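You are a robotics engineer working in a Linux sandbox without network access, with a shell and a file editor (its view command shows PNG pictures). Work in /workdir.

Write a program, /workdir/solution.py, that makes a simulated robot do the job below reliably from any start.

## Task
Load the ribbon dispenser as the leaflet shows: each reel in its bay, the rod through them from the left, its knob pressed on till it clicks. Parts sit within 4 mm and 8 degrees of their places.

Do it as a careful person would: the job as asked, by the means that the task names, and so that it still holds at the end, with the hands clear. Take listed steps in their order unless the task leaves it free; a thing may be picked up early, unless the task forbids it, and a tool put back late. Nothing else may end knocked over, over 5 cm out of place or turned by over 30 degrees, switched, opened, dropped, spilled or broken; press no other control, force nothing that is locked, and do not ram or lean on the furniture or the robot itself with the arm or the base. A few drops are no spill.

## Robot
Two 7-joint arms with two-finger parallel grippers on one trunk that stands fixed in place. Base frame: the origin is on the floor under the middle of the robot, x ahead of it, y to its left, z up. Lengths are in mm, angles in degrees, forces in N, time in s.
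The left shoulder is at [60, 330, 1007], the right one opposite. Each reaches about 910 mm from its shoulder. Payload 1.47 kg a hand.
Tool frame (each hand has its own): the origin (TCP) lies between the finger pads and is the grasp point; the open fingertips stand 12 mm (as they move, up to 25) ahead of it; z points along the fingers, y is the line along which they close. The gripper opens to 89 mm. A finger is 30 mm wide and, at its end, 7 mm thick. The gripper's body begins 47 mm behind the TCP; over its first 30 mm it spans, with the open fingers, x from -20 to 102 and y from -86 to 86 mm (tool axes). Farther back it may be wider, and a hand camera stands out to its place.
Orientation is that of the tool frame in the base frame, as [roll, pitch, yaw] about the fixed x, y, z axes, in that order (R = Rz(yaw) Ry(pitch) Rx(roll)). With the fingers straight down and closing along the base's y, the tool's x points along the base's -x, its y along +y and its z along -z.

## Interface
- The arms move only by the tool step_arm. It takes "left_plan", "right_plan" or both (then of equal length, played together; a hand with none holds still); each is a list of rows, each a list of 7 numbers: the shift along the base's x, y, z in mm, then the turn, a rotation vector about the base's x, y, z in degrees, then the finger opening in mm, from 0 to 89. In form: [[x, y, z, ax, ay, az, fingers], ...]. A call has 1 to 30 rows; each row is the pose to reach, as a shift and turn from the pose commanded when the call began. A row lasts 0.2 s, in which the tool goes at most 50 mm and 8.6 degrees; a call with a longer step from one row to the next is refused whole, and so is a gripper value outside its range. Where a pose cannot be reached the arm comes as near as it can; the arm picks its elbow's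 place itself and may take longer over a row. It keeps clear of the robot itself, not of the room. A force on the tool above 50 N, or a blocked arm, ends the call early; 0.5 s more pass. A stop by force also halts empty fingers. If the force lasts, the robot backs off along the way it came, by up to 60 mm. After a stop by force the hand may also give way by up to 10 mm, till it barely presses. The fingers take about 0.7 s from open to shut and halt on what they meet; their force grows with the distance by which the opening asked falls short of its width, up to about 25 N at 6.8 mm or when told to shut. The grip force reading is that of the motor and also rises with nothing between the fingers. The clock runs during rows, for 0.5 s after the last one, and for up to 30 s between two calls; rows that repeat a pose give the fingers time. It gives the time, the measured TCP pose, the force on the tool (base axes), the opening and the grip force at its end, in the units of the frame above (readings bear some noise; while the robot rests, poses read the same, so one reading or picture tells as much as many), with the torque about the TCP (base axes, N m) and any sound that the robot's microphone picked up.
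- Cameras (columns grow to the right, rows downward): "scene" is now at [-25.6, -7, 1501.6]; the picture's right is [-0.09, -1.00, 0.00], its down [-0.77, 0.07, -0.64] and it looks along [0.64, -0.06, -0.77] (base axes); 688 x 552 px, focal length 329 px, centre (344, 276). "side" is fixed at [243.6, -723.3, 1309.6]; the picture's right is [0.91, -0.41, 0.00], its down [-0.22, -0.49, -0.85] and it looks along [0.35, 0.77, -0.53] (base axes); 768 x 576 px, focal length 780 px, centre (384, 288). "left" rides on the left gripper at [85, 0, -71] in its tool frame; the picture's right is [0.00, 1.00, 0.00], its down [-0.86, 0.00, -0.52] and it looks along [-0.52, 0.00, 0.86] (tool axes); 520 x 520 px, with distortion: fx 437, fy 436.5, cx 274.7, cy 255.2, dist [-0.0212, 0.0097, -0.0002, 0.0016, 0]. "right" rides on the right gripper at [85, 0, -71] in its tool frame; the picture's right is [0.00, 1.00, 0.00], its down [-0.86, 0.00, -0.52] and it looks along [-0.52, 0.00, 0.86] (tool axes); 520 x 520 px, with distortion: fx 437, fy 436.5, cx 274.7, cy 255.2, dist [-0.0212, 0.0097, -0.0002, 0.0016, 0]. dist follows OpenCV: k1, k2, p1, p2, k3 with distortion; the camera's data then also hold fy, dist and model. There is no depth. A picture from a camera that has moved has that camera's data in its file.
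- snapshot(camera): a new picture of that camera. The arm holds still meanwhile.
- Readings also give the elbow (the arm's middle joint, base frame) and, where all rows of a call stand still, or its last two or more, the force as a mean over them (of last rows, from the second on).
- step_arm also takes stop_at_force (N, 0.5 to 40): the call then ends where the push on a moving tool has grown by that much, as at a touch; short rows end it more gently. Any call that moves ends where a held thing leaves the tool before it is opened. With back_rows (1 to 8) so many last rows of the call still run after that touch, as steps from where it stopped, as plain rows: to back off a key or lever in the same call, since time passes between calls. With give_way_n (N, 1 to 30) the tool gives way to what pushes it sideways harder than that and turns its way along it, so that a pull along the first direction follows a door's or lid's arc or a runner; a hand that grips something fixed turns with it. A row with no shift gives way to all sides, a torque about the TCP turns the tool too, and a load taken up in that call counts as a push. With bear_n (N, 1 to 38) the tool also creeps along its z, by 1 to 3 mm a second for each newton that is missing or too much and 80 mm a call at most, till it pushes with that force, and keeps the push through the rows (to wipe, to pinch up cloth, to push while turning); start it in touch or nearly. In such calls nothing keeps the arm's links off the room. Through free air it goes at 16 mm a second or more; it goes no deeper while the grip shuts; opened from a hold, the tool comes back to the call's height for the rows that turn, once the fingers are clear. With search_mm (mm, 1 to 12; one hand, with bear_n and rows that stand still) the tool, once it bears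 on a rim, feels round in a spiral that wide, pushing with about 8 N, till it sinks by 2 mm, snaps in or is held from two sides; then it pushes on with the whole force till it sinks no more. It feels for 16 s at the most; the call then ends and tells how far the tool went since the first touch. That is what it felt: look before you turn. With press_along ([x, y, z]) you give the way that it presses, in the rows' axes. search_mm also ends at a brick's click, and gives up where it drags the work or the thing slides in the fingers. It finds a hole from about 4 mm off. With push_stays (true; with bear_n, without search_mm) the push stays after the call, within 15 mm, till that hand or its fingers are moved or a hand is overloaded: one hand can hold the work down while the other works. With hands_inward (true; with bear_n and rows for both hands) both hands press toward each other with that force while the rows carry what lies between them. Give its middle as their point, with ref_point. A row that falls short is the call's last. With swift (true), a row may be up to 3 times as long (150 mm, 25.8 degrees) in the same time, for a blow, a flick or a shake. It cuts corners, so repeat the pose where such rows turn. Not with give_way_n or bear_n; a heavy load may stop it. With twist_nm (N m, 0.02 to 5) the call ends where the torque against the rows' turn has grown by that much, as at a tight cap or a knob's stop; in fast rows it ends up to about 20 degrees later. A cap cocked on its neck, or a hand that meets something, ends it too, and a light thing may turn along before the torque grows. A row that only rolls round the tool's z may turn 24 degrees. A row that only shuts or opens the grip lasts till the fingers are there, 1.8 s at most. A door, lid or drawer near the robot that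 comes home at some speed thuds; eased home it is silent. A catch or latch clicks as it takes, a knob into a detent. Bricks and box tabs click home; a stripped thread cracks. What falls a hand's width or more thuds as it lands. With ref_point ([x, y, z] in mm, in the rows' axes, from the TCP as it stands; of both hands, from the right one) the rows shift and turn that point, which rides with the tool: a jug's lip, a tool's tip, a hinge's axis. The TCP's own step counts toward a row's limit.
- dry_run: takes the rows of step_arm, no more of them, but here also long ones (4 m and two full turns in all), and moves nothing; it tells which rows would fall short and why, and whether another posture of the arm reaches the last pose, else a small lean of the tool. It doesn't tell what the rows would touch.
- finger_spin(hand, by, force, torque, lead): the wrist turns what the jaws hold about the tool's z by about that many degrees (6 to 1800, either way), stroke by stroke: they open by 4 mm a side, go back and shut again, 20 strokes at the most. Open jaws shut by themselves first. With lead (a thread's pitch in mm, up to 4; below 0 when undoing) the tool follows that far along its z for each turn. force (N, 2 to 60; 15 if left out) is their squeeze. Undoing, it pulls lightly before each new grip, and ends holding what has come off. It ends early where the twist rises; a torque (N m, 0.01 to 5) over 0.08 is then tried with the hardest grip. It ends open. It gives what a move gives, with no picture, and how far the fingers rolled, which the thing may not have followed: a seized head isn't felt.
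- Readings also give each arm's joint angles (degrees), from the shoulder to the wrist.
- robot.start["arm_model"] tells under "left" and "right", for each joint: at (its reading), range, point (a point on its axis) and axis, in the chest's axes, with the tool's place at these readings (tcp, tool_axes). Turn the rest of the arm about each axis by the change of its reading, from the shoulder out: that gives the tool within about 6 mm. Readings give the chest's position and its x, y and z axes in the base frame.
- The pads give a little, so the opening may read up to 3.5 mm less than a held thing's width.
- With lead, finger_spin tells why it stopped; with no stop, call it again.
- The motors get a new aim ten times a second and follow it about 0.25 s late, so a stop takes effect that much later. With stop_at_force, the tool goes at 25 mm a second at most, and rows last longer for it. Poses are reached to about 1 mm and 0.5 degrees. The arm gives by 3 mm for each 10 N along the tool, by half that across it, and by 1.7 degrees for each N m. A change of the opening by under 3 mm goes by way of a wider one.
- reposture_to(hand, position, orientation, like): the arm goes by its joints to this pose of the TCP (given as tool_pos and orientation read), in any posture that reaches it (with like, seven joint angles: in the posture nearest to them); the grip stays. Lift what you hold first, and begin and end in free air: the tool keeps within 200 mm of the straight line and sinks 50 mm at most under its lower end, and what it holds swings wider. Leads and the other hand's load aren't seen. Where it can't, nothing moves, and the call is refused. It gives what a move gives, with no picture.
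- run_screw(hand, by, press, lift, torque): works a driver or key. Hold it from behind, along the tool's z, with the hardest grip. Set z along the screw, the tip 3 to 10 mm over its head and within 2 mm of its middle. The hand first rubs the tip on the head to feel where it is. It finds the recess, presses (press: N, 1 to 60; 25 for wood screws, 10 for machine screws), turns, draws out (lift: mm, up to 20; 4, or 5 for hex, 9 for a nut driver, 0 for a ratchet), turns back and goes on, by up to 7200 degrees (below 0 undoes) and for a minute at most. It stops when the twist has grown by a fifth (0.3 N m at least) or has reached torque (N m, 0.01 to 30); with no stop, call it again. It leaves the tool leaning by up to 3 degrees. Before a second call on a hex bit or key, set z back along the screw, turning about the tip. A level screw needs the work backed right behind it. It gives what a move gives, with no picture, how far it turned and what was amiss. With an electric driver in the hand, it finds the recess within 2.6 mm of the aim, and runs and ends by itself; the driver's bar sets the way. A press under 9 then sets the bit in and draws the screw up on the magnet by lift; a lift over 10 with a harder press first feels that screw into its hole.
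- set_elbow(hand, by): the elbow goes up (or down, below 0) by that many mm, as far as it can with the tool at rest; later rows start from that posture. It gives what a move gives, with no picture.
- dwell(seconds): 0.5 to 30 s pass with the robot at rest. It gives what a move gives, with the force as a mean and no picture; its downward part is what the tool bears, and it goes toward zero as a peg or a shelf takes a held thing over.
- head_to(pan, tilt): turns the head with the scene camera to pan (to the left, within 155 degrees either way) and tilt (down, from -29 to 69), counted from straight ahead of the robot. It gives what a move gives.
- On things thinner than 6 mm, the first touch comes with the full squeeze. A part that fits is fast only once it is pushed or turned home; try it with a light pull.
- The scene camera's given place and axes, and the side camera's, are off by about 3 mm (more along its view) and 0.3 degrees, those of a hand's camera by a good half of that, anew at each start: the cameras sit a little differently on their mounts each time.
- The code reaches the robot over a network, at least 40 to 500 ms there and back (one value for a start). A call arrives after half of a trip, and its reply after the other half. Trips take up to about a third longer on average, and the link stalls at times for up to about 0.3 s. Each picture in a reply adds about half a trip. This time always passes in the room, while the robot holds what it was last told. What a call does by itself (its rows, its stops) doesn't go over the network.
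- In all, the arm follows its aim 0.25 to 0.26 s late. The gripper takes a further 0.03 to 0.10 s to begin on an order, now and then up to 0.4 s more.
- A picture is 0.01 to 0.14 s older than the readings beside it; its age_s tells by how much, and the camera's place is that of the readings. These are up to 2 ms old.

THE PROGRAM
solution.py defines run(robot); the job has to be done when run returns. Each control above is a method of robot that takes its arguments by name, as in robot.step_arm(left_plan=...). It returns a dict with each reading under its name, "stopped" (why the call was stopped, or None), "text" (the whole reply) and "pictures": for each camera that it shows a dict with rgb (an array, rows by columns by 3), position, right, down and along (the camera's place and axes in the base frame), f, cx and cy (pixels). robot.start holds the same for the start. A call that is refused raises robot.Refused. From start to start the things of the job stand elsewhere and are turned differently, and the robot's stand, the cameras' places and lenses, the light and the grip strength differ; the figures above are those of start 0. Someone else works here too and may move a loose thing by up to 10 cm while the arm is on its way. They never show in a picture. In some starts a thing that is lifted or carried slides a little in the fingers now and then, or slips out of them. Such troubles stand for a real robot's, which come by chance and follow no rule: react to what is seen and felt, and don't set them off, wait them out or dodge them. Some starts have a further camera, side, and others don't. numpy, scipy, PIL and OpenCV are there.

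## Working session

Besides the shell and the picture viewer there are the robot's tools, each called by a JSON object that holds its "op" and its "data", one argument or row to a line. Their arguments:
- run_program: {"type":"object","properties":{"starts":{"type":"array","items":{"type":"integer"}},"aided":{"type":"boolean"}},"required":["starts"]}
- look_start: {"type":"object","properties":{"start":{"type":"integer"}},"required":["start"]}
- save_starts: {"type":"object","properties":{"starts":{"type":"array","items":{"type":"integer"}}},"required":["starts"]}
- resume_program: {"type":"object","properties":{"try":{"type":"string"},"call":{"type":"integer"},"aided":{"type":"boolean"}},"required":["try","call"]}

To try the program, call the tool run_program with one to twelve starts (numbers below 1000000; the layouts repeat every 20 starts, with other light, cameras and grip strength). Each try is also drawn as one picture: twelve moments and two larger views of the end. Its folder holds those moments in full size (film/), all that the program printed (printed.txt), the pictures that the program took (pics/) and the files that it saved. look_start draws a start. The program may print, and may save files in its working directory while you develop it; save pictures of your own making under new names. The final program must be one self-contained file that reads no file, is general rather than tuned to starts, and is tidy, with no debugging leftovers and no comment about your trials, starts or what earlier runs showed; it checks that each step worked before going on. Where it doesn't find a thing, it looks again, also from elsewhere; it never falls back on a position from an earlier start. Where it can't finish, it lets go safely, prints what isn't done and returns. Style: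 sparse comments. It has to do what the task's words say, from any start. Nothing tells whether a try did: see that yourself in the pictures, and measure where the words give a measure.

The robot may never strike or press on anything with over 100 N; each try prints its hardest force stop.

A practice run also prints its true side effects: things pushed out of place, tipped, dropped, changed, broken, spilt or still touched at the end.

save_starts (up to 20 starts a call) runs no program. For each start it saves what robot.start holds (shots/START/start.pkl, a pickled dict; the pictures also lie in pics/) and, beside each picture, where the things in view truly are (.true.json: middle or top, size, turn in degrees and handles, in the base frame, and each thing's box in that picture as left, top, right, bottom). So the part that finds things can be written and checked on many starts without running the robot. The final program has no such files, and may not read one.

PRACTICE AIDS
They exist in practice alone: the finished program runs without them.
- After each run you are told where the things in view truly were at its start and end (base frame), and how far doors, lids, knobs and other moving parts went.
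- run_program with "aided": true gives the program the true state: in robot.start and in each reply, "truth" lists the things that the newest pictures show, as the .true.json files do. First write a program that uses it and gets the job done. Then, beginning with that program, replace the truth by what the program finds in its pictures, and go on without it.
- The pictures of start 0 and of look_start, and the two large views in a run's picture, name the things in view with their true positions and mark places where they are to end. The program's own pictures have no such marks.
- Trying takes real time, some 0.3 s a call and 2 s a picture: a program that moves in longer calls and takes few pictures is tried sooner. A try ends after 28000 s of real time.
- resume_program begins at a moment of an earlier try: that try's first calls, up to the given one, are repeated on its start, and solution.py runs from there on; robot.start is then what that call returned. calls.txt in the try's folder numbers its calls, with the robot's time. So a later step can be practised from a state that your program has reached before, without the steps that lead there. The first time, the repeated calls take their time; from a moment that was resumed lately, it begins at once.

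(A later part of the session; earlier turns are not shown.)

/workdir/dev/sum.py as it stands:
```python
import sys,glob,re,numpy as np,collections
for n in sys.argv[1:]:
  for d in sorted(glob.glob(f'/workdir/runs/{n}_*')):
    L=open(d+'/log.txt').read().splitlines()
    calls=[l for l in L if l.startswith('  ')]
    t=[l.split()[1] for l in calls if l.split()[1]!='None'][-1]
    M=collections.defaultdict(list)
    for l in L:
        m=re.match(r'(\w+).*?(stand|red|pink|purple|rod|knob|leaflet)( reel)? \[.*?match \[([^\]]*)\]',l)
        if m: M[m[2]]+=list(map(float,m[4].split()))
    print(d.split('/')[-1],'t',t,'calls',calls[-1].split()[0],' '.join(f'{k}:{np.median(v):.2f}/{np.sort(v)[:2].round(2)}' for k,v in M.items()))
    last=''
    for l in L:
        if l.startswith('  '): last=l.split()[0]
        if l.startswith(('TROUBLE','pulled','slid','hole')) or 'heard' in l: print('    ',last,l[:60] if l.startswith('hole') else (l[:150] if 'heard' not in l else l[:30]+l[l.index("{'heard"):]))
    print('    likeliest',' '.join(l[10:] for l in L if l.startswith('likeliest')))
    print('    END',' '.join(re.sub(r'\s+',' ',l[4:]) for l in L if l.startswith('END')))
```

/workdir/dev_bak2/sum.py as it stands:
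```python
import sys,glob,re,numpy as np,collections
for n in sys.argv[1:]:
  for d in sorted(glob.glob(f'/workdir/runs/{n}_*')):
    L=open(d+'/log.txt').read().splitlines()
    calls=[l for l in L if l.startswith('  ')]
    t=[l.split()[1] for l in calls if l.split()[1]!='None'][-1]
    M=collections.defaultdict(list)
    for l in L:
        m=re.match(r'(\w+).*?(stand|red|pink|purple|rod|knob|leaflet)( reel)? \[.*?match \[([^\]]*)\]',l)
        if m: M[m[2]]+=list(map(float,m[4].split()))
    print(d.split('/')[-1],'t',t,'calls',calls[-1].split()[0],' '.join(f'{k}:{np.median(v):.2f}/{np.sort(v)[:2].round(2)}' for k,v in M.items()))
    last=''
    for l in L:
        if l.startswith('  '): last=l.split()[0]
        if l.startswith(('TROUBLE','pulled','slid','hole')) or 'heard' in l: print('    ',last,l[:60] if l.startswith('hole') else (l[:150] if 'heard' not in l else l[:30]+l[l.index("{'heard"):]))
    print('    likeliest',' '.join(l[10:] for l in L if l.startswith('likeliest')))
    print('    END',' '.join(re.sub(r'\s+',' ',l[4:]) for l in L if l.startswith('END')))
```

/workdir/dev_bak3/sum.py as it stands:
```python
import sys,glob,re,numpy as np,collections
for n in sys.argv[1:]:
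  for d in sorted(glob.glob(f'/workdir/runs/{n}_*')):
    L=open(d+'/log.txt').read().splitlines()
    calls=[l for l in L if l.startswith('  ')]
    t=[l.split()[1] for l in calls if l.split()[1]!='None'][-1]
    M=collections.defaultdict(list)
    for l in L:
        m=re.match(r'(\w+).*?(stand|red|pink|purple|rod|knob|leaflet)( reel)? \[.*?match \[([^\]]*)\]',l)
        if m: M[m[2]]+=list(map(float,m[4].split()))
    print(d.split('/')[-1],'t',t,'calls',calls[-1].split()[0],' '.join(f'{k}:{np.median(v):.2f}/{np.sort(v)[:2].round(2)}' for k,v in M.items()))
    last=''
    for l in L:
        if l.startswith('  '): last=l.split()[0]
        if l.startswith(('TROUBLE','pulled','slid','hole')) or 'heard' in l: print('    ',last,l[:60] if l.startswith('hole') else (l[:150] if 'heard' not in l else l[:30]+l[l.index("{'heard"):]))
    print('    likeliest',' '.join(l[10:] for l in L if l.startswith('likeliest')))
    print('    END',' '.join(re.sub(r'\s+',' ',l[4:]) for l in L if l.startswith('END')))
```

```bash
cd /workdir && python dev/sum.py 013 | cut -c1-220 | head -90; grep -n -E "^rod |TROUBLE" runs/013_start4/log.txt | cut -c1-220
```

```text
013_start10 t 687.8 calls 332 leaflet:0.71/[0.71] stand:0.56/[0.2  0.36] red:0.64/[0.61 0.62] pink:0.69/[0.63 0.65] purple:0.69/[0.59 0.66] rod:0.69/[0.57 0.59] knob:0.64/[0.57 0.58]
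     226 hole -0.13 knob [724.29 124.53 764.44] yaw 100.29 pitch -0.4
     257 hole 0.15 knob [600.63  95.1  751.43] yaw 49.77 pitch 2.08 m
     288 hole 0.42 knob [584.26 130.97 750.89] yaw 20.40 pitch -0.09 
     302 hole 0.81 knob [ 628.57 -137.36  807.29] yaw 89.81 pitch 1.1
     319   319 660.6 right n3 [-0.  2. {'heard': 'snap'}
     323 pulled [68.56 -0.2  52.72] True
    likeliest [0.58 0.48] [0.61 0.52] [1.76 1.49] [1.6  1.37] [1.29 1.29 1.29 1.28 1.29 1.29 0.95]
    END red reel [-35.16 -0.2 49.52] pink reel [-3.66 -0.11 48.98] purple reel [30.21 -0.01 49.01] rod [-66.3 -0.01 52.03] knob [69.75 0.82 50.32]
013_start11 t 631.4 calls 294 leaflet:0.66/[0.66] stand:0.51/[0.17 0.41] red:0.60/[0.56 0.59] pink:0.63/[0.51 0.56] purple:0.61/[0.55 0.6 ] rod:0.67/[0.46 0.57] knob:0.65/[0.53 0.53]
     234 hole -0.13 knob [613.05 134.54 763.72] yaw 90.45 pitch -0.83
     249 hole 0.52 knob [ 577.8  -156.47  806.23] yaw 90.40 pitch 1.2
     272   272 576.0 right n3 [ 0.  2. {'heard': 'snap'}
     276 pulled [67.31  0.14 50.91] True
    likeliest [0.55 0.47] [1.59 1.37] [1.73 1.48] [1.12 1.12 1.13 1.12 1.13 1.12 0.82]
    END red reel [-34.65 -0.25 48.64] pink reel [-2.63 -0.02 48.37] purple reel [31.28 0.08 48.32] rod [-67.19 0.05 51.26] knob [66.92 0.37 51.58]
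013_start13 t 623.5 calls 309 leaflet:0.81/[0.81] stand:0.52/[0.05 0.06] red:0.63/[0.61 0.61] pink:0.66/[0.58 0.63] purple:0.66/[0.57 0.59] rod:0.68/[0.59 0.59] knob:0.64/[0.44 0.48]
     24 TROUBLE the stand is not where it was
     44 TROUBLE the stand slipped out of the fingers
     232 hole -0.16 knob [649.96 139.61 764.19] yaw 81.29 pitch -0.96
     264 hole 0.46 knob [ 563.84 -164.09  750.97] yaw 20.17 pitch 1.5
     277 hole 0.84 knob [ 631.85 -127.63  806.59] yaw 89.46 pitch -2.
     296   296 597.1 right n3 [ 0.  2. {'heard': 'snap'}
     300 pulled [66.85  0.05 52.16] True
    likeliest [0.55 0.46] [1.68 1.41] [0.52 0.42] [0.52 0.42] [1.61 1.38] [1.24 1.24 1.24 1.24 1.24 1.25 0.85]
    END red reel [-35.3 -0.28 49.14] pink reel [-4.4 0.18 48.87] purple reel [29.92 -0.25 49.13] rod [-65.01 -0.48 52.26] knob [68.81 1.1 49.68]
013_start14 t 734.4 calls 334 leaflet:0.66/[0.66] stand:0.52/[0.2  0.29] red:0.64/[0.57 0.62] pink:0.67/[0.55 0.6 ] purple:0.65/[0.05 0.58] rod:0.63/[0.49 0.54] knob:0.67/[0.47 0.49]
     136 TROUBLE the purple reel slipped out of the fingers
     255 hole -0.14 knob [653.26 148.47 763.97] yaw 74.61 pitch -0.27
     289 hole 0.48 knob [ 556.72 -164.25  750.64] yaw 20.69 pitch 1.5
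     302 hole 0.67 knob [ 603.02 -129.64  809.1 ] yaw 91.16 pitch 1.0
     318   318 698.2 right n3 [-0.  2. {'heard': 'snap'}
     322 pulled [68.82 -0.19 52.04] True
    likeliest [0.53 0.44] [1.61 1.35] [0.53 0.46] [0.58 0.49] [1.65 1.42] [1.07 1.09 1.08 1.07 0.9  0.9  0.91]
    END red reel [-35.03 -0.05 49.4 ] pink reel [-3.84 -0.09 49.21] purple reel [31.55 -0.05 48.98] rod [-66.77 0.21 51.26] knob [70.57 -1.07 49.41]
013_start15 t 609.2 calls 301 leaflet:0.70/[0.7] stand:0.55/[0.13 0.17] red:0.65/[0.59 0.61] pink:0.70/[0.6 0.6] purple:0.69/[0.63 0.63] rod:0.71/[0.33 0.51] knob:0.67/[0.52 0.57]
     24 TROUBLE the stand is not where it was
     189 TROUBLE the rod slipped out of the fingers
     258 hole 0.24 knob [572.09 132.93 763.67] yaw 72.98 pitch 0.89 m
     272 hole 0.76 knob [ 577.55 -156.5   809.27] yaw 89.16 pitch -1.
     288   288 583.7 right n3 [-0.  2. {'heard': 'snap'}
     292 pulled [66.29 -0.21 52.21] True
    likeliest [0.61 0.51] [0.56 0.46] [0.59 0.5 ] [1.75 1.46] [0.55 0.46] [1.64 1.42] [1.35 1.33 1.35 1.35 1.35 1.35 0.79]
    END red reel [-34.95 -0.35 49.8 ] pink reel [-4. -0.17 49.5 ] purple reel [30.23 -0.25 49.56] rod [-64.55 -0.72 52.17] knob [68.67 1.11 49.89]
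013_start16 t 608.7 calls 302 leaflet:0.73/[0.73] stand:0.50/[0.18 0.4 ] red:0.61/[0.46 0.5 ] pink:0.62/[0.52 0.55] purple:0.62/[0.56 0.58] rod:0.62/[0.52 0.52] knob:0.65/[0.45 0.49]
     218 hole -0.15 knob [708.61 196.89 763.55] yaw 87.35 pitch -0.71
     248 hole -0.15 knob [598.72 123.08 750.92] yaw -11.00 pitch -1.1
     262 hole 0.88 knob [631.84 -97.23 807.7 ] yaw 89.47 pitch 1.87 m
     280   280 557.7 right n3 [ 0.  2. {'heard': 'snap'}
     284 pulled [68.71 -0.23 52.02] True
    likeliest [0.6  0.51] [1.57 1.34] [1.59 1.37] [1.18 1.18 1.18 1.18 1.18 1.19 0.84]
    END red reel [-35.35 -0.32 48.91] pink reel [-3.83 -0.35 49. ] purple reel [30.33 -0.02 48.75] rod [-66.12 -0.43 51.56] knob [68.89 -0.13 52.02]
013_start2 t 640.0 calls 288 leaflet:0.78/[0.78] stand:0.51/[0.21 0.38] red:0.61/[0.56 0.59] pink:0.64/[0.57 0.57] purple:0.64/[0.57 0.62] rod:0.62/[0.46 0.46] knob:0.65/[0.45 0.49]
     210 hole -0.15 knob [601.25 156.54 763.82] yaw 80.38 pitch -0.39
     241 hole 0.41 knob [513.28   3.51 751.29] yaw 19.44 pitch 0.66 m
     254 hole 0.75 knob [643.1  -87.45 806.84] yaw 105.55 pitch -1.29
     272   272 602.0 right n3 [-0.5  1.{'heard': 'snap'}
     276 pulled [67.14  0.66 51.8 ] True
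    likeliest [0.5  0.41] [1.53 1.28] [1.62 1.38] [1.14 1.14 1.14 1.14 1.1  1.09 0.94]
    END red reel [-35.16 -0.11 49.35] pink reel [-4.24 -0.26 49.07] purple reel [30.25 -0.16 48.94] rod [-66.07 0.63 49.78] knob [69.43 -0.11 50.72]
013_start3 t 642.7 calls 304 leaflet:0.69/[0.69] stand:0.51/[0.22 0.4 ] red:0.60/[0.52 0.58] pink:0.65/[0.56 0.56] purple:0.64/[0.57 0.61] rod:0.66/[0.49 0.49] knob:0.66/[0.47 0.5 ]
     230 hole -0.14 knob [733.98 252.56 764.49] yaw 111.62 pitch -0.8
     260 hole -0.17 knob [601.06 112.36 751.52] yaw -9.74 pitch -0.94
     274 hole 0.74 knob [640.48 -95.23 806.26] yaw 89.57 pitch 0.16 m
     291   291 615.2 right n3 [ 0.  2. {'heard': 'snap'}
     295 pulled [68.02  1.22 52.77] True
    likeliest [0.53 0.45] [1.57 1.34] [1.57 1.31] [1.21 1.23 1.22 1.23 1.23 1.24 0.72]
    END red reel [-35.16 -0.42 49.61] pink reel [-4.17 0.12 48.89] purple reel [31.37 -0.01 49.26] rod [-66.84 -0.08 51.08] knob [68.24 0.18 51.63]
013_start4 t 1885.1 calls 697 leaflet:0.76/[0.76] stand:0.56/[0.15 0.32] red:0.67/[0.07 0.08] pink:0.73/[0.59 0.59] purple:0.70/[0.61 0.63] rod:0.41/[0. 0.]
     66 TROUBLE the red reel slipped out of the fingers
     90 TROUBLE the fingers met something at the red reel
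     116 TROUBLE the red reel slipped out of the fingers
     291 TROUBLE the rod met something on its way in
     364 TROUBLE the rod met something on its way in
     423 TROUBLE the stand is not where it was
     462   462 1003.8 left n3 [ 0.  0. {'heard': 'thud'}
     462 TROUBLE the rod slipped out of the fingers
     522 TROUBLE the rod was not found
     563 TROUBLE no hand can grip the rod
     628 TROUBLE the rod was not found
     695 TROUBLE the rod was not found
    likeliest [0.59 0.5 ] [0.57 0.51] [1.68 1.45] [1.7  1.47] [1.19 1.19 1.19 1.17 1.17 0.96 0.88] [1.17 1.22 1.22 1.21 1.21 0.92 0.92] [1.21 1.21 1.2  1.21 1.21 0.92 0.85]
    END red reel [-34.21 -0.46 49.64] pink reel [-4.22 -0.26 48.9 ] purple reel [31.01 -0.29 48.9 ]
013_start6 t 677.3 calls 319 leaflet:0.80/[0.8] stand:0.49/[0.2  0.29] red:0.59/[0.53 0.56] pink:0.62/[0.58 0.58] purple:0.62/[0.52 0.56] rod:0.67/[0.55 0.55] knob:0.60/[0.03 0.38]
     227 hole -0.15 knob [640.42 153.43 764.43] yaw 74.26 pitch -1.22
     257 TROUBLE the knob is not where it was
     272 hole 0.39 knob [ 597.41 -133.64  750.83] yaw 32.33 pitch 1.6
     284 hole 0.85 knob [ 601.92 -123.25  807.92] yaw 89.45 pitch -2.
     306   306 649.4 right n3 [ 0.  2. {'heard': 'snap'}
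     310 pulled [64.98  0.33 52.19] True
73:TROUBLE the red reel slipped out of the fingers
101:TROUBLE the fingers met something at the red reel
129:TROUBLE the red reel slipped out of the fingers
305:rod rod [616.55 205.63 792.06] yaw -90.02 pitch -1.60 match [0.66 0.53] ('local', array([10.29, -0.09, 16.54]), array([57.29, -0.38,  0.5 ])) ([616.0, 143.0, 790.0], 110.0, 91)
325:TROUBLE the rod met something on its way in
382:rod rod [616.58 206.51 791.47] yaw -89.44 pitch 0.06 match [0.63 0.59] ('local', array([ 8.02,  0.07, 14.03]), array([57.29, -0.36,  0.64])) ([617.0, 143.0, 791.0], -173.0, 89)
405:TROUBLE the rod met something on its way in
462:rod rod [613.27 204.71 791.51] yaw -88.89 pitch -1.51 match [0.68 0.53] ('local', array([ 9.33, -0.07, 16.56]), array([57.29, -0.6 ,  0.71])) ([614.0, 142.0, 789.0], 176.0, 91)
471:TROUBLE the stand is not where it was
516:TROUBLE the rod slipped out of the fingers
581:TROUBLE the rod was not found
628:TROUBLE no hand can grip the rod
698:TROUBLE the rod was not found
769:TROUBLE the rod was not found
```

```bash
cd /workdir && sed -n '296,335p;378,410p;456,520p' runs/013_start4/log.txt | cut -c1-215
```

```text
  265 620.3 right n15 [ 37.8  78.1 -25.2   6.7  -1.7 -42.3  89. ]  -> [522.9, -70.2, 914.3] F [-0.07, 0.15, 0.21] gap 88.8 J [ 44 134 121]  
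  267 None snapshot right {'taken': ''} cpu 128
track stand [617.65  -5.05 740.  ] yaw -89.99 pitch -0.00 match [0.57]  ([617.0, -6.0, 774.0], -90.0, 0)
  268 623.1 left n4 [ -0.2  -0.9 -21.3   1.6   0.   -0.1   0. ]  -> [616.4, 215.6, 808.7] F [0.26, 0.29, -0.49] gap 22.1 J [  6 104 -75]  
  270 None snapshot left {'taken': ''} cpu 128
  272 None snapshot right {'taken': ''} cpu 128
track rod [616.54 206.27 791.48] yaw -90.01 pitch 0.07 match [0.69] ('local', array([ 9.66, -0.07, 17.14]), array([57.28, -0.39, -1.17])) ([616.0, 143.0, 790.0], 110.0, 91)
track stand [617.52  -4.89 740.  ] yaw -89.99 pitch -0.00 match [0.57]  ([617.0, -6.0, 774.0], -90.0, 0)
likeliest [1.19 1.19 1.19 1.17 1.17 0.96 0.88]
rod rod [616.55 205.63 792.06] yaw -90.02 pitch -1.60 match [0.66 0.53] ('local', array([10.29, -0.09, 16.54]), array([57.29, -0.38,  0.5 ])) ([616.0, 143.0, 790.0], 110.0, 91)
  273 628.2 left n3 [  0.4 -10.7  -0.9  -1.6   0.1   0.1   0. ]  -> [617.6, 205.7, 807.7] F [0.23, -0.12, -0.78] gap 22.1 J [  6 103 -75]  
  274 629.2 left n2 [-0.1 -0.8  0.2 -0.1 -0.3 -0.   0. ]  -> [617.8, 203.1, 807.7] F [-0.8, 0.5, -0.2] gap 22.1 J [  6 103 -75]  
  275 630.2 left n2 [-0.2  1.   0.2 -0.1  0.1 -0.   0. ]  -> [617.7, 204.5, 807.3] F [-0.4, 0.2, 0.3] gap 22.1 J [  6 103 -75]  
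  276 631.2 left n2 [-0.2  0.   0.5 -0.1  0.1 -0.   0. ]  -> [617.7, 204.2, 808.2] F [-0.4, 0.2, -0.9] gap 22.1 J [  6 103 -75]  
  277 633.5 left n9 [  0. -20.  -0.   0.   0.   0.   0.] 6 -> [616.8, 184.0, 808.1] F [0.4, 0.4, 0.8] gap 22.1 J [  7 102 -73]  
  279 None snapshot right {'taken': ''} cpu 129
track stand [617.66  -5.01 740.  ] yaw -90.01 pitch -0.00 match [0.56]  ([617.0, -6.0, 774.0], -90.0, 0)
  280 636.1 left n2 [ 0.6  0.2 -0.1 -0.   0.1 -0.1  0. ]  -> [618.2, 184.2, 808.6] F [0.7, -0.4, 0.1] gap 22.1 J [  7 101 -74]  
  281 640.1 left n17 [ -0. -41.  -0.   0.   0.   0.   0.] 6 -> [618.5, 143.8, 807.3] F [0.7, 0.5, 1.1] gap 22.1 J [  8  98 -69]  
  283 None snapshot right {'taken': ''} cpu 130
track stand [617.44  -4.98 740.  ] yaw -90.05 pitch -0.00 match [0.56]  ([617.0, -6.0, 774.0], -90.0, 0)
  284 642.7 left n2 [-0.7 -0.4  0.5  0.1 -0.2  0.2  0. ]  -> [617.6, 143.4, 807.1] F [0.1, -0.2, -0.2] gap 22.1 J [  8  99 -69]  
  285 643.6 left n2 [-0.   0.   0.6  0.1  0.1 -0.2  0. ]  -> [617.9, 142.9, 808.2] F [-0.2, -0.2, -1.0] gap 22.1 J [  8  98 -69]  
  286 647.5 left n16 [ -0. -40.  -0.   0.   0.   0.   0.] 6 -> [617.4, 102.8, 809.1] F [-0.5, 0.0, -1.4] gap 22.1 J [  8  94 -65]  
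  288 None snapshot right {'taken': ''} cpu 130
track stand [617.67  -4.77 740.  ] yaw -89.81 pitch -0.00 match [0.56]  ([617.0, -6.0, 774.0], -90.0, 0)
  289 650.0 left n2 [-0.2  0.6 -1.2 -0.1  0.1  0.1  0. ]  -> [617.8, 102.6, 808.2] F [0.2, 0.5, 1.2] gap 22.1 J [  8  94 -65]  
  290 651.0 left n2 [-0.4  0.7 -0.2  0.1 -0.1  0.2  0. ]  -> [617.5, 103.0, 808.0] F [1.5, -1.1, 1.5] gap 22.1 J [  8  95 -65]  
  291 653.3 left n7 [  0.1 -17.   -0.    0.    0.    0.    0. ] 6 -> [617.1, 91.2, 808.7] F [1.6, 0.1, 0.5] gap 22.1 J [  8  93 -63] stopped in row 7 (left hand): the force on the tool changed by as much as was aske
TROUBLE the rod met something on its way in
  293 655.6 left n3 [ 0.1  0.1 -0.1 -0.1 -0.  -0.1  0. ]  -> [617.2, 91.5, 808.6] F [0.4, 0.05, 2.78] gap 22.1 J [  8  93 -64]  
  294 656.8 right n3 [-0.6 -0.2  0.2  0.   0.   0.2 89. ]  -> [522.9, -71.2, 914.4] F [0.18, -0.12, 0.18] gap 88.8 J [ 44 134 121]  
  295 663.4 left n30 [-0.3 44.9 -0.1  0.   0.   0.   0. ] 4 -> [616.8, 136.7, 807.8] F [0.6, -0.2, 0.6] gap 22.1 J [  8  98 -68]  
  296 670.0 left n30 [-0.3 44.9 -0.1  0.   0.   0.   0. ] 4 -> [616.4, 183.2, 807.3] F [-0.1, 0.3, -0.7] gap 22.1 J [  8 102 -72]  
  297 674.0 left n17 [-0.2 25.4 -0.   0.   0.   0.   0. ] 4 -> [615.4, 208.0, 806.2] F [-0.2, -0.2, 0.4] gap 22.1 J [  7 104 -75]  
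  298 675.1 left n3 [ 0.  0.  9.  0. -0.  0.  0.]  -> [615.7, 207.9, 815.3] F [0.04, -0.04, -0.44] gap 22.1 J [  8 104 -75]  
  299 676.3 left n3 [ 0.4 -0.7  1.1 -0.   0.   0.1  0. ]  -> [616.6, 207.3, 816.0] F [0.09, 0.0, -0.16] gap 22.1 J [  8 103 -75]  
  301 None snapshot left {'taken': ''} cpu 130
track rod [616.52 197.61 798.81] yaw -89.87 pitch 2.00 match [0.68] ('local', array([ 9.57, -0.  , 17.16]), array([57.27, -0.43, -1.6 ])) ([616.0, 134.0, 799.0], -137.0, 89)
  302 684.5 right n30 [-135.3 -281.6   90.5  -24.7  -21.8  149.5   89. ]  -> [386.9, -350.9, 1004.4] F [-0.9, 0.1, -0.2] gap 88.8 J [ 18 133 -35]  
  342 None snapshot right {'taken': ''} cpu 145
track rod [616.61 207.   790.36] yaw -89.47 pitch 1.75 match [0.69] ('local', array([ 7.52,  0.04, 15.13]), array([57.29, -0.33, -1.05])) ([617.0, 143.0, 791.0], -173.0, 89)
track stand [617.01  -4.76 740.  ] yaw -89.68 pitch -0.00 match [0.57]  ([617.0, -5.0, 774.0], -90.0, 0)
likeliest [1.17 1.22 1.22 1.21 1.21 0.92 0.92]
rod rod [616.58 206.51 791.47] yaw -89.44 pitch 0.06 match [0.63 0.59] ('local', array([ 8.02,  0.07, 14.03]), array([57.29, -0.36,  0.64])) ([617.0, 143.0, 791.0], -173.0, 89)
  343 770.1 left n3 [ -0.3 -12.1  -0.3   0.    0.1  -0.1   0. ]  -> [615.7, 203.0, 805.5] F [-0.05, -0.29, -0.42] gap 21.6 J [  3 104 -77]  
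  344 771.1 left n2 [ 0.2 -0.4 -0.   0.   0.1  0.1  0. ]  -> [617.0, 202.0, 806.1] F [-0.3, 0.6, 0.7] gap 21.6 J [  3 103 -77]  
  345 772.1 left n2 [-0.7  0.3 -0.5 -0.   0.1  0.1  0. ]  -> [616.0, 203.5, 805.6] F [0.1, 0.3, -0.4] gap 21.6 J [  3 103 -77]  
  346 773.1 left n2 [-0.  -0.8 -0.1 -0.  -0.2 -0.2  0. ]  -> [615.9, 202.5, 805.6] F [0.3, 0.3, 0.0] gap 21.6 J [  3 103 -76]  
  347 774.1 left n2 [ 0.1 -0.1 -0.1 -0.  -0.1 -0.2  0. ]  -> [615.7, 202.6, 805.4] F [0.2, 0.4, -0.3] gap 21.6 J [  3 104 -77]  
  348 775.0 left n2 [ 0.2 -0.1  0.  -0.   0.2  0.2  0. ]  -> [616.3, 202.5, 805.2] F [-1.0, -0.6, 0.3] gap 21.6 J [  3 103 -76]  
  349 776.0 left n2 [-0.2 -0.1  0.2 -0.1 -0.1 -0.2  0. ]  -> [617.3, 201.8, 806.0] F [0.8, -0.4, -1.2] gap 21.6 J [  3 103 -77]  
  350 777.0 left n2 [-0.9  0.4 -0.4  0.1  0.1  0.1  0. ]  -> [615.3, 203.0, 805.4] F [0.1, -0.4, -0.6] gap 21.6 J [  3 104 -77]  
  351 779.4 left n9 [  0.1 -20.   -0.    0.    0.    0.    0. ] 6 -> [615.7, 183.5, 805.3] F [0.3, 0.9, -0.6] gap 21.6 J [  3 103 -75]  
  353 None snapshot right {'taken': ''} cpu 146
track stand [616.99  -4.81 740.  ] yaw -89.71 pitch -0.00 match [0.56]  ([617.0, -5.0, 774.0], -89.0, 0)
  354 781.9 left n2 [ 0.3 -0.8  0.1  0.2  0.1 -0.   0. ]  -> [615.9, 182.5, 805.3] F [0.3, -0.2, -0.7] gap 21.6 J [  3 102 -75]  
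  355 785.9 left n17 [  0.2 -41.   -0.    0.    0.    0.    0. ] 6 -> [615.9, 140.7, 805.8] F [1.6, 1.2, -0.3] gap 21.6 J [  4  99 -70]  
  357 None snapshot right {'taken': ''} cpu 147
track stand [616.92  -4.86 740.  ] yaw -89.70 pitch -0.00 match [0.56]  ([617.0, -5.0, 774.0], -89.0, 0)
  358 791.3 left n17 [  0.2 -40.   -0.    0.    0.    0.    0. ] 6 -> [615.9, 100.3, 806.4] F [0.6, 0.3, 0.7] gap 21.6 J [  5  95 -66]  
  360 None snapshot right {'taken': ''} cpu 147
track stand [616.86  -4.67 740.  ] yaw -89.36 pitch -0.00 match [0.56]  ([617.0, -5.0, 774.0], -89.0, 0)
  361 793.8 left n2 [-0.1  0.7 -0.7  0.1  0.1  0.3  0. ]  -> [615.8, 100.5, 806.6] F [-1.9, -0.1, 2.4] gap 21.6 J [  4  95 -66]  
  362 794.8 left n2 [ 0.   0.7 -0.8 -0.1  0.1  0.1  0. ]  -> [616.2, 100.6, 806.3] F [-1.7, 0.7, 4.2] gap 21.6 J [  5  94 -66]  
  363 795.8 left n2 [-0.3  0.6 -0.6  0.2 -0.3  0.2  0. ]  -> [615.8, 100.8, 805.6] F [-1.3, -0.8, 3.1] gap 21.6 J [  5  95 -66]  
  364 797.5 left n7 [  0.2 -17.   -0.    0.    0.    0.    0. ] 6 -> [615.9, 95.2, 805.4] F [-0.8, -0.7, 2.7] gap 21.6 J [  4  94 -65] stopped in row 6 (left hand): the force on the tool changed by as much as was as
TROUBLE the rod met something on its way in
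  366 799.8 left n3 [ 0.1  0.1  0.  -0.1 -0.  -0.   0. ]  -> [616.0, 95.4, 805.3] F [-1.8, 0.1, 4.03] gap 21.6 J [  4  94 -65]  
  367 801.0 right n3 [ 0.4  0.6  0.1  0.1  0.   0.1 89. ]  -> [524.5, -69.1, 914.1] F [-0.19, -0.32, -0.18] gap 88.8 J [ 38 133 120]  
  368 807.6 left n30 [-0.6 44.8  0.1  0.   0.   0.   0. ] 4 -> [614.8, 140.2, 803.7] F [1.1, -0.4, -0.4] gap 21.6 J [  4  99 -69]  
  369 814.2 left n30 [-0.6 44.8  0.1  0.   0.   0.   0. ] 4 -> [613.7, 185.4, 803.5] F [-0.1, -0.1, 0.1] gap 21.6 J [  4 103 -74]  
  370 817.4 left n13 [-0.3 19.4  0.   0.   0.   0.   0. ] 4 -> [613.9, 205.5, 803.5] F [-1.1, -0.8, -0.8] gap 21.6 J [  4 104 -76]  
  411 907.4 left n4 [  0.9  -1.1 -20.5   1.2   0.   -0.4   0. ]  -> [613.0, 213.8, 808.2] F [0.37, 0.17, -0.45] gap 21.5 J [ -2 105 -77]  
  413 None snapshot left {'taken': ''} cpu 161
  415 None snapshot right {'taken': ''} cpu 161
track rod [613.27 205.13 791.13] yaw -88.91 pitch 0.17 match [0.7] ('local', array([ 8.91, -0.07, 16.95]), array([57.28, -0.59, -0.97])) ([614.0, 142.0, 789.0], 176.0, 91)
track stand [616.24  -4.12 740.  ] yaw -88.94 pitch -0.00 match [0.57]  ([616.0, -5.0, 774.0], -89.0, 0)
likeliest [1.21 1.21 1.2  1.21 1.21 0.92 0.85]
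rod rod [613.27 204.71 791.51] yaw -88.89 pitch -1.51 match [0.68 0.53] ('local', array([ 9.33, -0.07, 16.56]), array([57.29, -0.6 ,  0.71])) ([614.0, 142.0, 789.0], 176.0, 91)
  416 912.6 left n3 [-0.5 -9.9 -0.7 -1.6  0.   0.1  0. ]  -> [613.1, 203.5, 806.5] F [-0.14, -0.16, -0.46] gap 21.5 J [  0 104 -78]  
  417 913.5 left n2 [-0.5  0.6  1.  -0.1  0.1 -0.   0. ]  -> [612.8, 205.1, 807.8] F [-0.4, 0.2, -1.1] gap 21.5 J [  0 105 -78]  
  418 914.5 left n2 [-0.3 -0.5  0.1 -0.1  0.1 -0.   0. ]  -> [611.9, 204.9, 807.3] F [0.8, -0.8, -0.5] gap 21.5 J [  0 105 -78]  
  419 915.7 left n2 [ 0.4 -0.4  0.5 -0.1  0.1 -0.   0. ]  -> [612.4, 204.9, 808.1] F [0.1, -0.3, -0.1] gap 21.5 J [  0 105 -78]  
  420 916.7 left n2 [ 0.  -0.4 -0.1 -0.1 -0.  -0.   0. ]  -> [612.5, 204.8, 808.3] F [-0.2, 0.7, -0.5] gap 21.5 J [  0 105 -78]  
  421 918.9 left n8 [  0.4 -20.   -0.    0.    0.    0.    0. ] 6 -> [613.2, 183.4, 809.3] F [0.6, -0.4, 0.4] gap 21.5 J [  0 103 -76]  
  423 None snapshot right {'taken': ''} cpu 163
track stand [616.35  -8.05 740.  ] yaw -89.11 pitch -0.00 match [0.57]  ([616.0, -9.0, 774.0], -89.0, 0)
TROUBLE the stand is not where it was
  424 921.7 left n3 [ 0.5  0.6  0.3 -0.2  0.   0.1  0. ]  -> [613.3, 184.2, 808.8] F [0.28, 0.14, -0.13] gap 21.5 J [  0 103 -76]  
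  425 922.9 right n3 [ 0.6  0.1 -0.2  0.1 -0.  -0.1 89. ]  -> [524.2, -70.4, 913.6] F [-0.28, 0.38, 0.04] gap 88.8 J [ 35 133 119]  
  426 926.1 left n13 [-0.4 18.5 -0.2  0.   0.   0.   0. ] 4 -> [613.7, 203.4, 809.0] F [-0.1, -0.3, 0.1] gap 21.5 J [  0 104 -78]  
  427 927.3 left n3 [ 0.   0.   8.6  0.   0.  -0.   0. ]  -> [613.2, 202.2, 816.9] F [-0.35, 0.06, -0.27] gap 21.5 J [  0 104 -78]  
  428 928.3 left n2 [0. 0. 0. 0. 0. 0. 0.]  -> [613.2, 202.2, 816.9] F [-0.01, 0.23, -0.64] gap 21.5 J [  0 104 -78]  
  430 None snapshot left {'taken': ''} cpu 163
track rod [613.24 192.82 799.77] yaw -89.07 pitch 1.29 match [0.69] ('local', array([ 9.05, -0.02, 17.3 ]), array([57.29, -0.43, -0.19])) ([614.0, 129.0, 799.0], -179.0, 90)
  431 936.4 right n30 [-136.4 -281.5   91.1  -24.7  -22.1  149.2   89. ]  -> [389.1, -350.0, 1004.2] F [-0.2, -0.5, -0.7] gap 88.8 J [ 14 133 -34]  
  432 940.0 right n15 [-37.8 -78.1  25.3   5.2  -4.5  42.2  89. ]  -> [348.8, -430.4, 1030.2] F [0.22, -0.1, 0.3] gap 88.8 J [ -4 137 -87]  
  433 942.4 left n9 [ 20.1 128.1   1.4   1.8  -0.3 -10.3   0. ]  -> [631.0, 330.8, 818.0] F [0.18, 0.07, -0.62] gap 21.5 J [  -3  103 -100]  
  434 943.8 left n4 [  1.1  -0.2 -18.8   0.    0.    0.    0. ] 6 -> [633.8, 331.1, 800.9] F [-0.7, -0.3, -0.3] gap 21.5 J [  -2  103 -100]  
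  435 945.6 left n6 [  0.   0. -11.   0.   0.   0.   0.] 3.0 -> [634.9, 331.1, 789.5] F [-0.2, 0.2, -0.6] gap 21.5 J [  -2  103 -100]  
  436 948.4 left n16 [ 0.  0. -9.  0.  0.  0.  0.] 1.8 -> [634.1, 330.9, 784.2] F [-0.3, 0.3, 0.6] gap 21.5 J [  -2  103 -100] stopped in row 11 (left hand): the force on the tool changed by as much as was asked; th
  438 950.7 left n3 [ 0.6  0.   0.1  0.   0.1 -0.2  0. ]  -> [634.7, 330.9, 784.3] F [-0.4, 0.23, 0.0] gap 21.5 J [  -2  103 -100]  
  439 952.1 left n3 [ 0.  0.  0.  0.  0.  0. 41.]  -> [634.6, 330.9, 784.3] F [-0.1, 0.06, -0.14] gap 41.2 J [  -2  103 -100]  
  440 953.7 left n5 [ 0.   0.  74.2  0.  -0.   0.  41. ]  -> [633.7, 331.8, 859.2] F [-0.19, -0.46, 0.03] gap 41.2 J [  -2  100 -100]  
  441 957.4 left n15 [-284.2   98.6  171.1   -0.5   -0.1   29.9   41. ]  -> [351.7, 429.8, 1030.2] F [-0.26, 0.12, 0.05] gap 41.2 J [ -9 137 -84]  
  442 962.3 right n21 [ 243.7  449.1 -138.9   -0.9   -0.2   59.9   89. ]  -> [593.1, 18.5, 889.7] F [0.11, 0.08, -0.3] gap 88.8 J [ 20  78 -89]  
  444 None snapshot right {'taken': ''} cpu 164
track stand [616.36  -7.65 740.  ] yaw -89.04 pitch 0.00 match [0.48]  ([616.0, -9.0, 774.0], -89.0, 0)
track red reel [615.23  27.19 789.04] yaw -89.16 pitch 0.55 match [0.67] ('local', array([-34.86,  -0.54,  49.04]), array([57.29, -0.12,  0.55])) ([616.0, 26.0, 788.0], 1.0, 90)
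verify 0.6 red reel [615.23  27.19 789.04] yaw -89.16 pitch 0.55 match [0.67] ('local', array([-34.86,  -0.54,  49.04]), array([57.29, -0.12,  0.55])) ([616.0, 26.0, 788.0], 1.0, 90)
track pink reel [615.88  -3.63 788.74] yaw -89.17 pitch 0.48 match [0.73] ('local', array([-4.03, -0.41, 48.74]), array([57.29, -0.13,  0.48])) ([616.0, -4.0, 788.0], -179.0, 90)
verify 0.5 pink reel [615.88  -3.63 788.74] yaw -89.17 pitch 0.48 match [0.73] ('local', array([-4.03, -0.41, 48.74]), array([57.29, -0.13,  0.48])) ([616.0, -4.0, 788.0], -179.0, 90)
track purple reel [616.44 -38.48 788.96] yaw -89.11 pitch 0.19 match [0.7] ('local', array([30.82, -0.43, 48.96]), array([57.3 , -0.07,  0.19])) ([617.0, -39.0, 788.0], -179.0, 90)
verify 0.2 purple reel [616.44 -38.48 788.96] yaw -89.11 pitch 0.19 match [0.7] ('local', array([30.82, -0.43, 48.96]), array([57.3 , -0.07,  0.19])) ([617.0, -39.0, 788.0], -179.0, 90)
  445 971.1 right n21 [-243.1 -448.7  139.6    1.     0.   -59.9   89. ]  -> [348.8, -430.9, 1029.9] F [0.39, -0.3, -0.1] gap 88.8 J [ -4 137 -87]  
  447 None snapshot scene {'taken': ''} cpu 167
  448 976.1 left n14 [ 259.3 -134.4 -142.9    0.8   -0.3  -59.9   89. ]  -> [608.7, 295.1, 886.0] F [-0.09, -0.11, -0.64] gap 88.3 J [  -3  106 -126]  
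  450 None snapshot left {'taken': ''} cpu 167
track rod [631.83 322.03 767.22] yaw -99.45 pitch -0.40 match [0.65]  ([622.0, 260.0, 766.0], 170.0, 90)
  451 988.4 left n8 [ 23.9  35.6 -39.2  -0.8   0.5  30.6  44. ]  -> [633.8, 330.7, 848.2] F [0.14, 0.2, -0.27] gap 43.4 J [  -7  101 -103]  
  452 989.8 left n4 [ -0.2   0.1 -15.6   0.    0.    0.   44. ] 6 -> [633.5, 331.3, 832.3] F [-0.3, -0.1, 0.4] gap 43.4 J [  -7  102 -103]  
  454 None snapshot left {'taken': ''} cpu 176
track rod [632.39 322.23 767.63] yaw -99.55 pitch -0.60 match [0.59]  ([622.0, 260.0, 766.0], 170.0, 90)
pick rod [632.47 322.82 765.91] yaw -99.53 pitch -0.26 match [0.54 0.64]  ([622.0, 260.0, 766.0], 170.0, 90)
  455 992.7 left n3 [  0.4  -0.7 -17.3   0.1   0.    0.   44. ]  -> [632.8, 329.5, 813.3] F [0.3, -0.08, -0.25] gap 43.4 J [  -7  102 -102]  
  456 994.9 left n8 [  0.9   0.7 -30.4   0.    0.    0.   44. ] 4 -> [635.1, 331.1, 783.8] F [-0.5, 0.0, -1.1] gap 43.4 J [  -6  102 -102]  
  457 995.9 left n2 [-1.  -0.6 -0.6 -0.2 -0.  -0.2 44. ]  -> [633.9, 330.9, 782.4] F [0.3, 0.6, 0.7] gap 43.4 J [  -6  103 -103]  
  458 997.4 left n3 [0. 0. 0. 0. 0. 0. 0.]  -> [633.8, 331.0, 782.3] F [-0.14, 0.03, -0.02] gap 21.4 J [  -6  103 -103]  
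  459 998.6 left n3 [ 0.  0. 10.  0.  0.  0.  0.]  -> [634.9, 330.7, 792.7] F [0.31, -0.19, -0.65] gap 21.4 J [  -6  102 -103]  
  460 1000.0 left n4 [-0.9 -0.4 24.6  0.1 -0.   0.   0. ]  -> [634.2, 331.3, 818.2] F [-0.12, 0.31, -0.39] gap 21.4 J [  -6  102 -103]  
  461 1002.2 left n8 [ -21.  -118.9   10.    -0.3    0.    10.4    0. ]  -> [613.2, 210.6, 828.1] F [0.23, -0.24, 0.03] gap 0.0 J [ -6 104 -80]  
  462 1003.8 left n3 [ 0.  0.  0.  0.  0.  0. 41.]  -> [613.2, 210.4, 828.1] F [-0.08, -0.03, -0.04] gap 40.4 J [ -6 104 -80]  {'heard': 'thud'}
TROUBLE the rod slipped out of the fingers
  463 1005.0 left n3 [ 0.2 -0.7  0.1 -0.1 -0.   0.1 41. ]  -> [613.4, 209.1, 829.2] F [0.16, -0.21, 0.19] gap 40.4 J [ -6 104 -80]  
  464 1006.2 right n3 [-0.6 -0.4 -0.   0.1  0.1  0.2 89. ]  -> [348.8, -430.6, 1031.1] F [-0.01, 0.27, -0.23] gap 88.8 J [ -4 137 -87]  
  465 1007.6 left n4 [ 0.   0.  30.5  0.   0.   0.  41. ]  -> [612.7, 210.4, 858.9] F [0.02, -0.09, 0.13] gap 40.4 J [ -7 103 -80]  
  466 1011.6 left n16 [-263.   219.6  171.3    0.6    0.1   19.1   41. ]  -> [348.9, 430.6, 1030.4] F [-0.1, -0.04, -0.05] gap 40.4 J [-17 137 -79]  
```

```bash
cd /workdir && for s in 2 3 6 7 8 10 11 13 14 15 16; do echo == $s; grep -A22 "^rod rod" runs/013_start$s/log.txt | tail -23 | grep -E "^rod|left n" | cut -c1-170 | awk 'NR==1 || /6 ->/'; done
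```

```text
== 2
rod rod [560.7  209.9  791.71] yaw -74.10 pitch -2.50 match [0.56 0.58] ('local', array([ 7.04, -0.52, 16.91]), array([57.29, -0.1 ,  1.  ])) ([577.0, 148.0, 789.0], 43.0
  175 402.4 left n9 [  5.3 -19.3  -0.    0.    0.    0.    0. ] 6 -> [567.0, 184.1, 807.9] F [0.8, 0.6, -0.3] gap 22.4 J [  7 115 -57]  
  178 408.5 left n17 [ 10.8 -39.5  -0.    0.    0.    0.    0. ] 6 -> [578.2, 145.3, 807.7] F [-0.6, 1.2, 1.0] gap 21.4 J [  8 109 -53]  
  181 414.5 left n17 [ 10.6 -38.6  -0.    0.    0.    0.    0. ] 6 -> [588.6, 106.8, 808.4] F [0.5, 1.1, 0.4] gap 21.4 J [  8 103 -49]  
  184 418.7 left n7 [  4.5 -16.4  -0.    0.    0.    0.    0. ] 6 -> [593.1, 91.4, 808.7] F [-2.4, 2.1, 3.1] gap 21.4 J [  8 100 -48]  
  187 422.6 left n6 [  3.7 -13.5  -0.    0.    0.    0.    0. ] 6 -> [596.7, 77.0, 808.7] F [-1.6, 0.6, 4.2] gap 21.4 J [  8  97 -46]  
== 3
rod rod [641.09 212.4  789.99] yaw -90.43 pitch -1.44 match [0.64 0.59] ('local', array([ 6.76,  0.1 , 18.98]), array([57.29,  0.13,  0.34])) ([641.0, 149.0, 788.0], 105.
  196 432.3 left n8 [ -0.1 -20.    0.    0.    0.    0.    0. ] 6 -> [642.1, 186.6, 811.0] F [-0.6, -0.4, 0.6] gap 22.1 J [  7  94 -74]  
  199 438.1 left n17 [ -0.2 -41.    0.    0.    0.    0.    0. ] 6 -> [641.4, 146.8, 810.7] F [0.2, 1.0, -0.1] gap 22.1 J [  8  91 -69]  
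  203 444.8 left n16 [ -0.2 -40.    0.    0.    0.    0.    0. ] 6 -> [642.3, 105.3, 810.7] F [-0.6, 0.2, 0.3] gap 22.1 J [  8  88 -66]  
  207 449.7 left n7 [ -0.1 -17.    0.    0.    0.    0.    0. ] 6 -> [642.3, 89.5, 810.8] F [0.3, 1.0, 0.1] gap 22.1 J [  8  85 -64]  
  210 453.3 left n6 [ -0.1 -14.    0.    0.    0.    0.    0. ] 6 -> [642.3, 76.5, 811.0] F [-0.7, 0.9, -0.3] gap 22.1 J [  8  84 -63]  
== 6
rod rod [602.89 182.84 791.24] yaw -90.80 pitch -1.49 match [0.63 0.67] ('local', array([ 8.15,  0.19, 17.18]), array([57.3 , -0.1 ,  0.19])) ([602.0, 119.0, 789.0], 124.
  193 430.0 left n8 [ -0.1 -20.    0.    0.    0.    0.    0. ] 6 -> [603.7, 159.0, 809.0] F [0.1, 0.1, -0.1] gap 22.2 J [  8 103 -69]  
  196 436.0 left n17 [ -0.3 -41.    0.    0.    0.    0.    0. ] 6 -> [603.4, 119.3, 808.5] F [1.0, 0.4, 0.0] gap 22.2 J [  9 100 -65]  
  201 444.2 left n17 [ -0.2 -40.    0.    0.    0.    0.    0. ] 6 -> [602.9, 76.8, 808.4] F [0.5, 1.0, 0.3] gap 22.2 J [ 10  95 -61]  
  205 449.2 left n7 [ -0.1 -17.    0.    0.    0.    0.    0. ] 6 -> [603.3, 62.0, 808.7] F [-1.0, 0.1, -0.7] gap 22.2 J [ 10  93 -60]  
  208 452.9 left n6 [ -0.1 -14.    0.    0.    0.    0.    0. ] 6 -> [603.0, 47.5, 808.7] F [-1.1, 0.4, 1.0] gap 22.2 J [ 10  91 -59]  
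== 7
rod rod [544.74 153.36 791.42] yaw -90.66 pitch -1.45 match [0.65 0.73] ('local', array([ 8.08,  0.18, 19.  ]), array([57.3 ,  0.06,  0.15])) ([544.0, 90.0, 789.0], 105.0
  222 442.1 left n9 [ -0.2 -20.   -0.    0.    0.    0.    0. ] 6 -> [543.2, 131.5, 811.7] F [0.1, 0.1, -0.6] gap 22.0 J [ 12 116 -64]  
  227 449.4 left n17 [ -0.5 -41.   -0.    0.    0.    0.    0. ] 6 -> [543.8, 88.2, 809.9] F [-1.4, -0.3, 0.2] gap 22.0 J [ 13 111 -60]  
  231 455.7 left n17 [ -0.5 -40.   -0.    0.    0.    0.    0. ] 6 -> [541.5, 50.2, 810.9] F [1.3, 0.9, 1.0] gap 22.0 J [ 13 107 -55]  
  235 460.1 left n7 [ -0.2 -17.   -0.    0.    0.    0.    0. ] 6 -> [541.7, 32.8, 811.2] F [0.4, 1.2, 0.8] gap 22.0 J [ 13 104 -53]  
  238 463.3 left n6 [ -0.2 -14.   -0.    0.    0.    0.    0. ] 6 -> [541.7, 18.8, 811.3] F [0.5, 1.8, 3.4] gap 22.0 J [ 14 102 -52]  
== 8
rod rod [612.08 194.08 792.57] yaw -90.45 pitch -0.41 match [0.66 0.58] ('local', array([ 8.53,  0.37, 15.78]), array([57.2 ,  0.15,  3.31])) ([612.0, 130.0, 791.0], 1.0,
  225 483.6 left n8 [ -0.1 -20.    0.    0.    0.    0.    0. ] 6 -> [611.6, 170.3, 806.7] F [0.2, 0.3, 0.7] gap 21.5 J [  3 103 -77]  
  228 489.5 left n17 [ -0.3 -41.    0.    0.    0.    0.    0. ] 6 -> [611.9, 130.1, 806.8] F [-1.8, 0.9, -0.2] gap 21.5 J [  4 100 -73]  
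  231 495.4 left n17 [ -0.3 -40.    0.    0.    0.    0.    0. ] 6 -> [612.1, 89.7, 807.2] F [-1.7, 2.0, -0.3] gap 21.5 J [  4  96 -68]  
  234 499.3 left n7 [ -0.2 -17.    0.    0.    0.    0.    0. ] 6 -> [611.1, 73.0, 807.6] F [-0.8, 0.1, -0.8] gap 21.5 J [  5  94 -66]  
  239 505.2 left n6 [ -0.1 -14.    0.    0.    0.    0.    0. ] 6 -> [612.0, 59.6, 807.0] F [-0.6, 3.0, 2.5] gap 21.5 J [  5  92 -65]  
== 10
rod rod [627.85 172.57 790.76] yaw -89.78 pitch 0.18 match [0.57 0.73] ('local', array([ 8.31, -0.05, 17.49]), array([57.3 , -0.02,  0.22])) ([628.0, 109.0, 791.0], -24.0
  191 418.0 left n8 [  0.1 -20.    0.    0.    0.    0.    0. ] 6 -> [627.0, 147.9, 809.9] F [1.3, 1.6, -0.5] gap 22.1 J [ 10  96 -67]  
  195 424.6 left n17 [  0.2 -41.    0.    0.    0.    0.    0. ] 6 -> [627.8, 107.7, 808.4] F [-0.2, 0.3, 0.1] gap 21.3 J [ 10  92 -64]  
  198 430.3 left n17 [  0.1 -40.    0.    0.    0.    0.    0. ] 6 -> [628.3, 65.7, 808.7] F [-0.2, 0.0, 0.8] gap 21.3 J [ 11  86 -60]  
  203 436.1 left n7 [  0.1 -17.    0.    0.    0.    0.    0. ] 6 -> [627.9, 50.1, 809.2] F [-0.5, 0.3, -1.3] gap 21.3 J [ 11  84 -58]  
== 11
rod rod [577.63 150.58 790.54] yaw -90.47 pitch -0.12 match [0.67 0.46] ('local', array([ 6.5 ,  0.57, 19.24]), array([57.29,  0.17, -0.98])) ([578.0, 87.0, 789.0], 113.0
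  195 434.5 left n9 [  0. -20.  -0.   0.   0.   0.   0.] 6 -> [577.6, 125.0, 812.3] F [0.3, 0.2, 0.1] gap 21.9 J [ 11 106 -62]  
  199 441.9 left n17 [  0. -41.  -0.   0.   0.   0.   0.] 6 -> [576.9, 84.1, 811.5] F [0.1, 0.2, 0.0] gap 21.9 J [ 11 102 -58]  
  203 449.3 left n17 [ -0. -40.  -0.   0.   0.   0.   0.] 6 -> [577.2, 42.6, 811.3] F [0.2, -0.1, -0.2] gap 21.9 J [ 12  96 -54]  
== 13
rod rod [632.08 179.54 791.27] yaw -90.36 pitch -1.18 match [0.65 0.59] ('local', array([ 7.94,  0.41, 17.93]), array([57.29,  0.06, -0.32])) ([632.0, 116.0, 789.0], 69.0
  201 426.9 left n9 [ -0.1 -20.    0.    0.    0.    0.    0. ] 6 -> [632.8, 155.2, 809.6] F [-1.2, -0.4, -0.1] gap 21.4 J [  8  95 -69]  
  204 432.5 left n17 [ -0.3 -41.    0.    0.    0.    0.    0. ] 6 -> [632.9, 114.4, 809.9] F [0.1, 0.0, 0.0] gap 22.0 J [  9  91 -65]  
  207 438.1 left n17 [ -0.3 -40.    0.    0.    0.    0.    0. ] 6 -> [632.4, 74.6, 809.7] F [0.0, 0.5, -0.9] gap 22.0 J [  9  86 -62]  
  210 441.7 left n7 [ -0.1 -17.    0.    0.    0.    0.    0. ] 6 -> [632.6, 56.8, 809.8] F [-2.2, 0.7, 0.4] gap 22.0 J [  9  83 -60]  
  213 445.1 left n6 [ -0.1 -14.    0.    0.    0.    0.    0. ] 6 -> [632.3, 44.0, 809.8] F [-0.3, 2.1, 0.8] gap 22.0 J [ 10  81 -59]  
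== 14
rod rod [601.68 186.29 787.29] yaw -89.41 pitch -1.44 match [0.49 0.6 ] ('local', array([ 5.96,  0.06, 19.65]), array([57.3 , -0.19, -0.16])) ([602.0, 120.0, 788.0], 84.0
  216 499.7 left n9 [  0.1 -20.    0.    0.    0.    0.    0. ] 6 -> [601.5, 156.6, 810.9] F [1.1, 0.7, 0.1] gap 21.7 J [  8 104 -68]  
  219 505.5 left n17 [  0.2 -41.    0.    0.    0.    0.    0. ] 6 -> [602.0, 114.5, 811.6] F [0.4, 0.3, -1.2] gap 22.0 J [  9 100 -64]  
  222 511.3 left n17 [  0.3 -40.    0.    0.    0.    0.    0. ] 6 -> [601.4, 75.1, 811.0] F [0.9, 0.3, -3.0] gap 22.0 J [  9  95 -60]  
  226 516.3 left n7 [  0.2 -17.    0.    0.    0.    0.    0. ] 6 -> [600.8, 58.6, 810.7] F [0.1, 1.3, -2.2] gap 22.0 J [ 10  93 -59]  
  230 521.3 left n6 [  0.2 -14.    0.    0.    0.    0.    0. ] 6 -> [601.1, 44.0, 811.0] F [0.9, 1.1, -3.6] gap 22.0 J [ 10  91 -57]  
== 15
rod rod [579.46 152.44 790.8 ] yaw -90.05 pitch -1.20 match [0.6  0.75] ('local', array([ 7.72,  0.08, 17.08]), array([57.28, -0.65, -1.3 ])) ([579.0, 89.0, 790.0], 179.0
  227 479.8 left n8 [ -0. -20.   0.   0.   0.   0.   0.] 6 -> [578.4, 125.9, 808.2] F [0.5, -0.4, 0.5] gap 21.6 J [  7 106 -64]  
  230 485.2 left n17 [ -0.1 -41.   -0.    0.    0.    0.    0. ] 6 -> [578.5, 85.7, 808.2] F [0.4, 1.2, -0.2] gap 21.6 J [  8 101 -61]  
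  233 490.8 left n17 [ -0. -40.   0.   0.   0.   0.   0.] 6 -> [578.6, 45.7, 808.3] F [1.7, 0.8, 1.3] gap 21.6 J [  8  96 -57]  
  236 494.3 left n7 [ -0. -17.   0.   0.   0.   0.   0.] 6 -> [578.5, 28.6, 808.2] F [0.1, 2.9, 1.9] gap 21.6 J [  8  94 -55]  
  239 497.7 left n6 [ -0. -14.   0.   0.   0.   0.   0.] 6 -> [577.9, 15.0, 808.3] F [1.3, 1.9, 0.9] gap 21.6 J [  8  91 -54]  
== 16
rod rod [635.99 210.5  791.33] yaw -90.27 pitch -2.24 match [0.57 0.62] ('local', array([ 9.49, -0.06, 15.94]), array([57.29, -0.33,  0.85])) ([635.0, 147.0, 790.0], 92.0
  186 388.6 left n9 [ -0.2 -20.   -0.    0.    0.    0.    0. ] 6 -> [635.4, 187.6, 807.2] F [0.7, 0.3, -1.1] gap 22.3 J [  7  97 -74]  
  189 394.1 left n17 [ -0.4 -41.    0.    0.    0.    0.    0. ] 6 -> [635.5, 146.5, 806.9] F [0.7, 0.2, 0.7] gap 22.3 J [  8  94 -71]  
  192 399.2 left n16 [ -0.4 -40.    0.    0.    0.    0.    0. ] 6 -> [635.4, 106.1, 807.2] F [0.3, 0.9, 0.9] gap 22.3 J [  8  90 -67]  
  196 403.6 left n7 [ -0.2 -17.    0.    0.    0.    0.    0. ] 6 -> [634.2, 91.3, 807.6] F [2.7, 0.8, 0.9] gap 22.3 J [  8  88 -65]  
  199 406.8 left n6 [ -0.1 -14.    0.    0.    0.    0.    0. ] 6 -> [633.8, 76.4, 807.7] F [1.9, 1.0, -0.4] gap 22.3 J [  9  86 -64]  
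```

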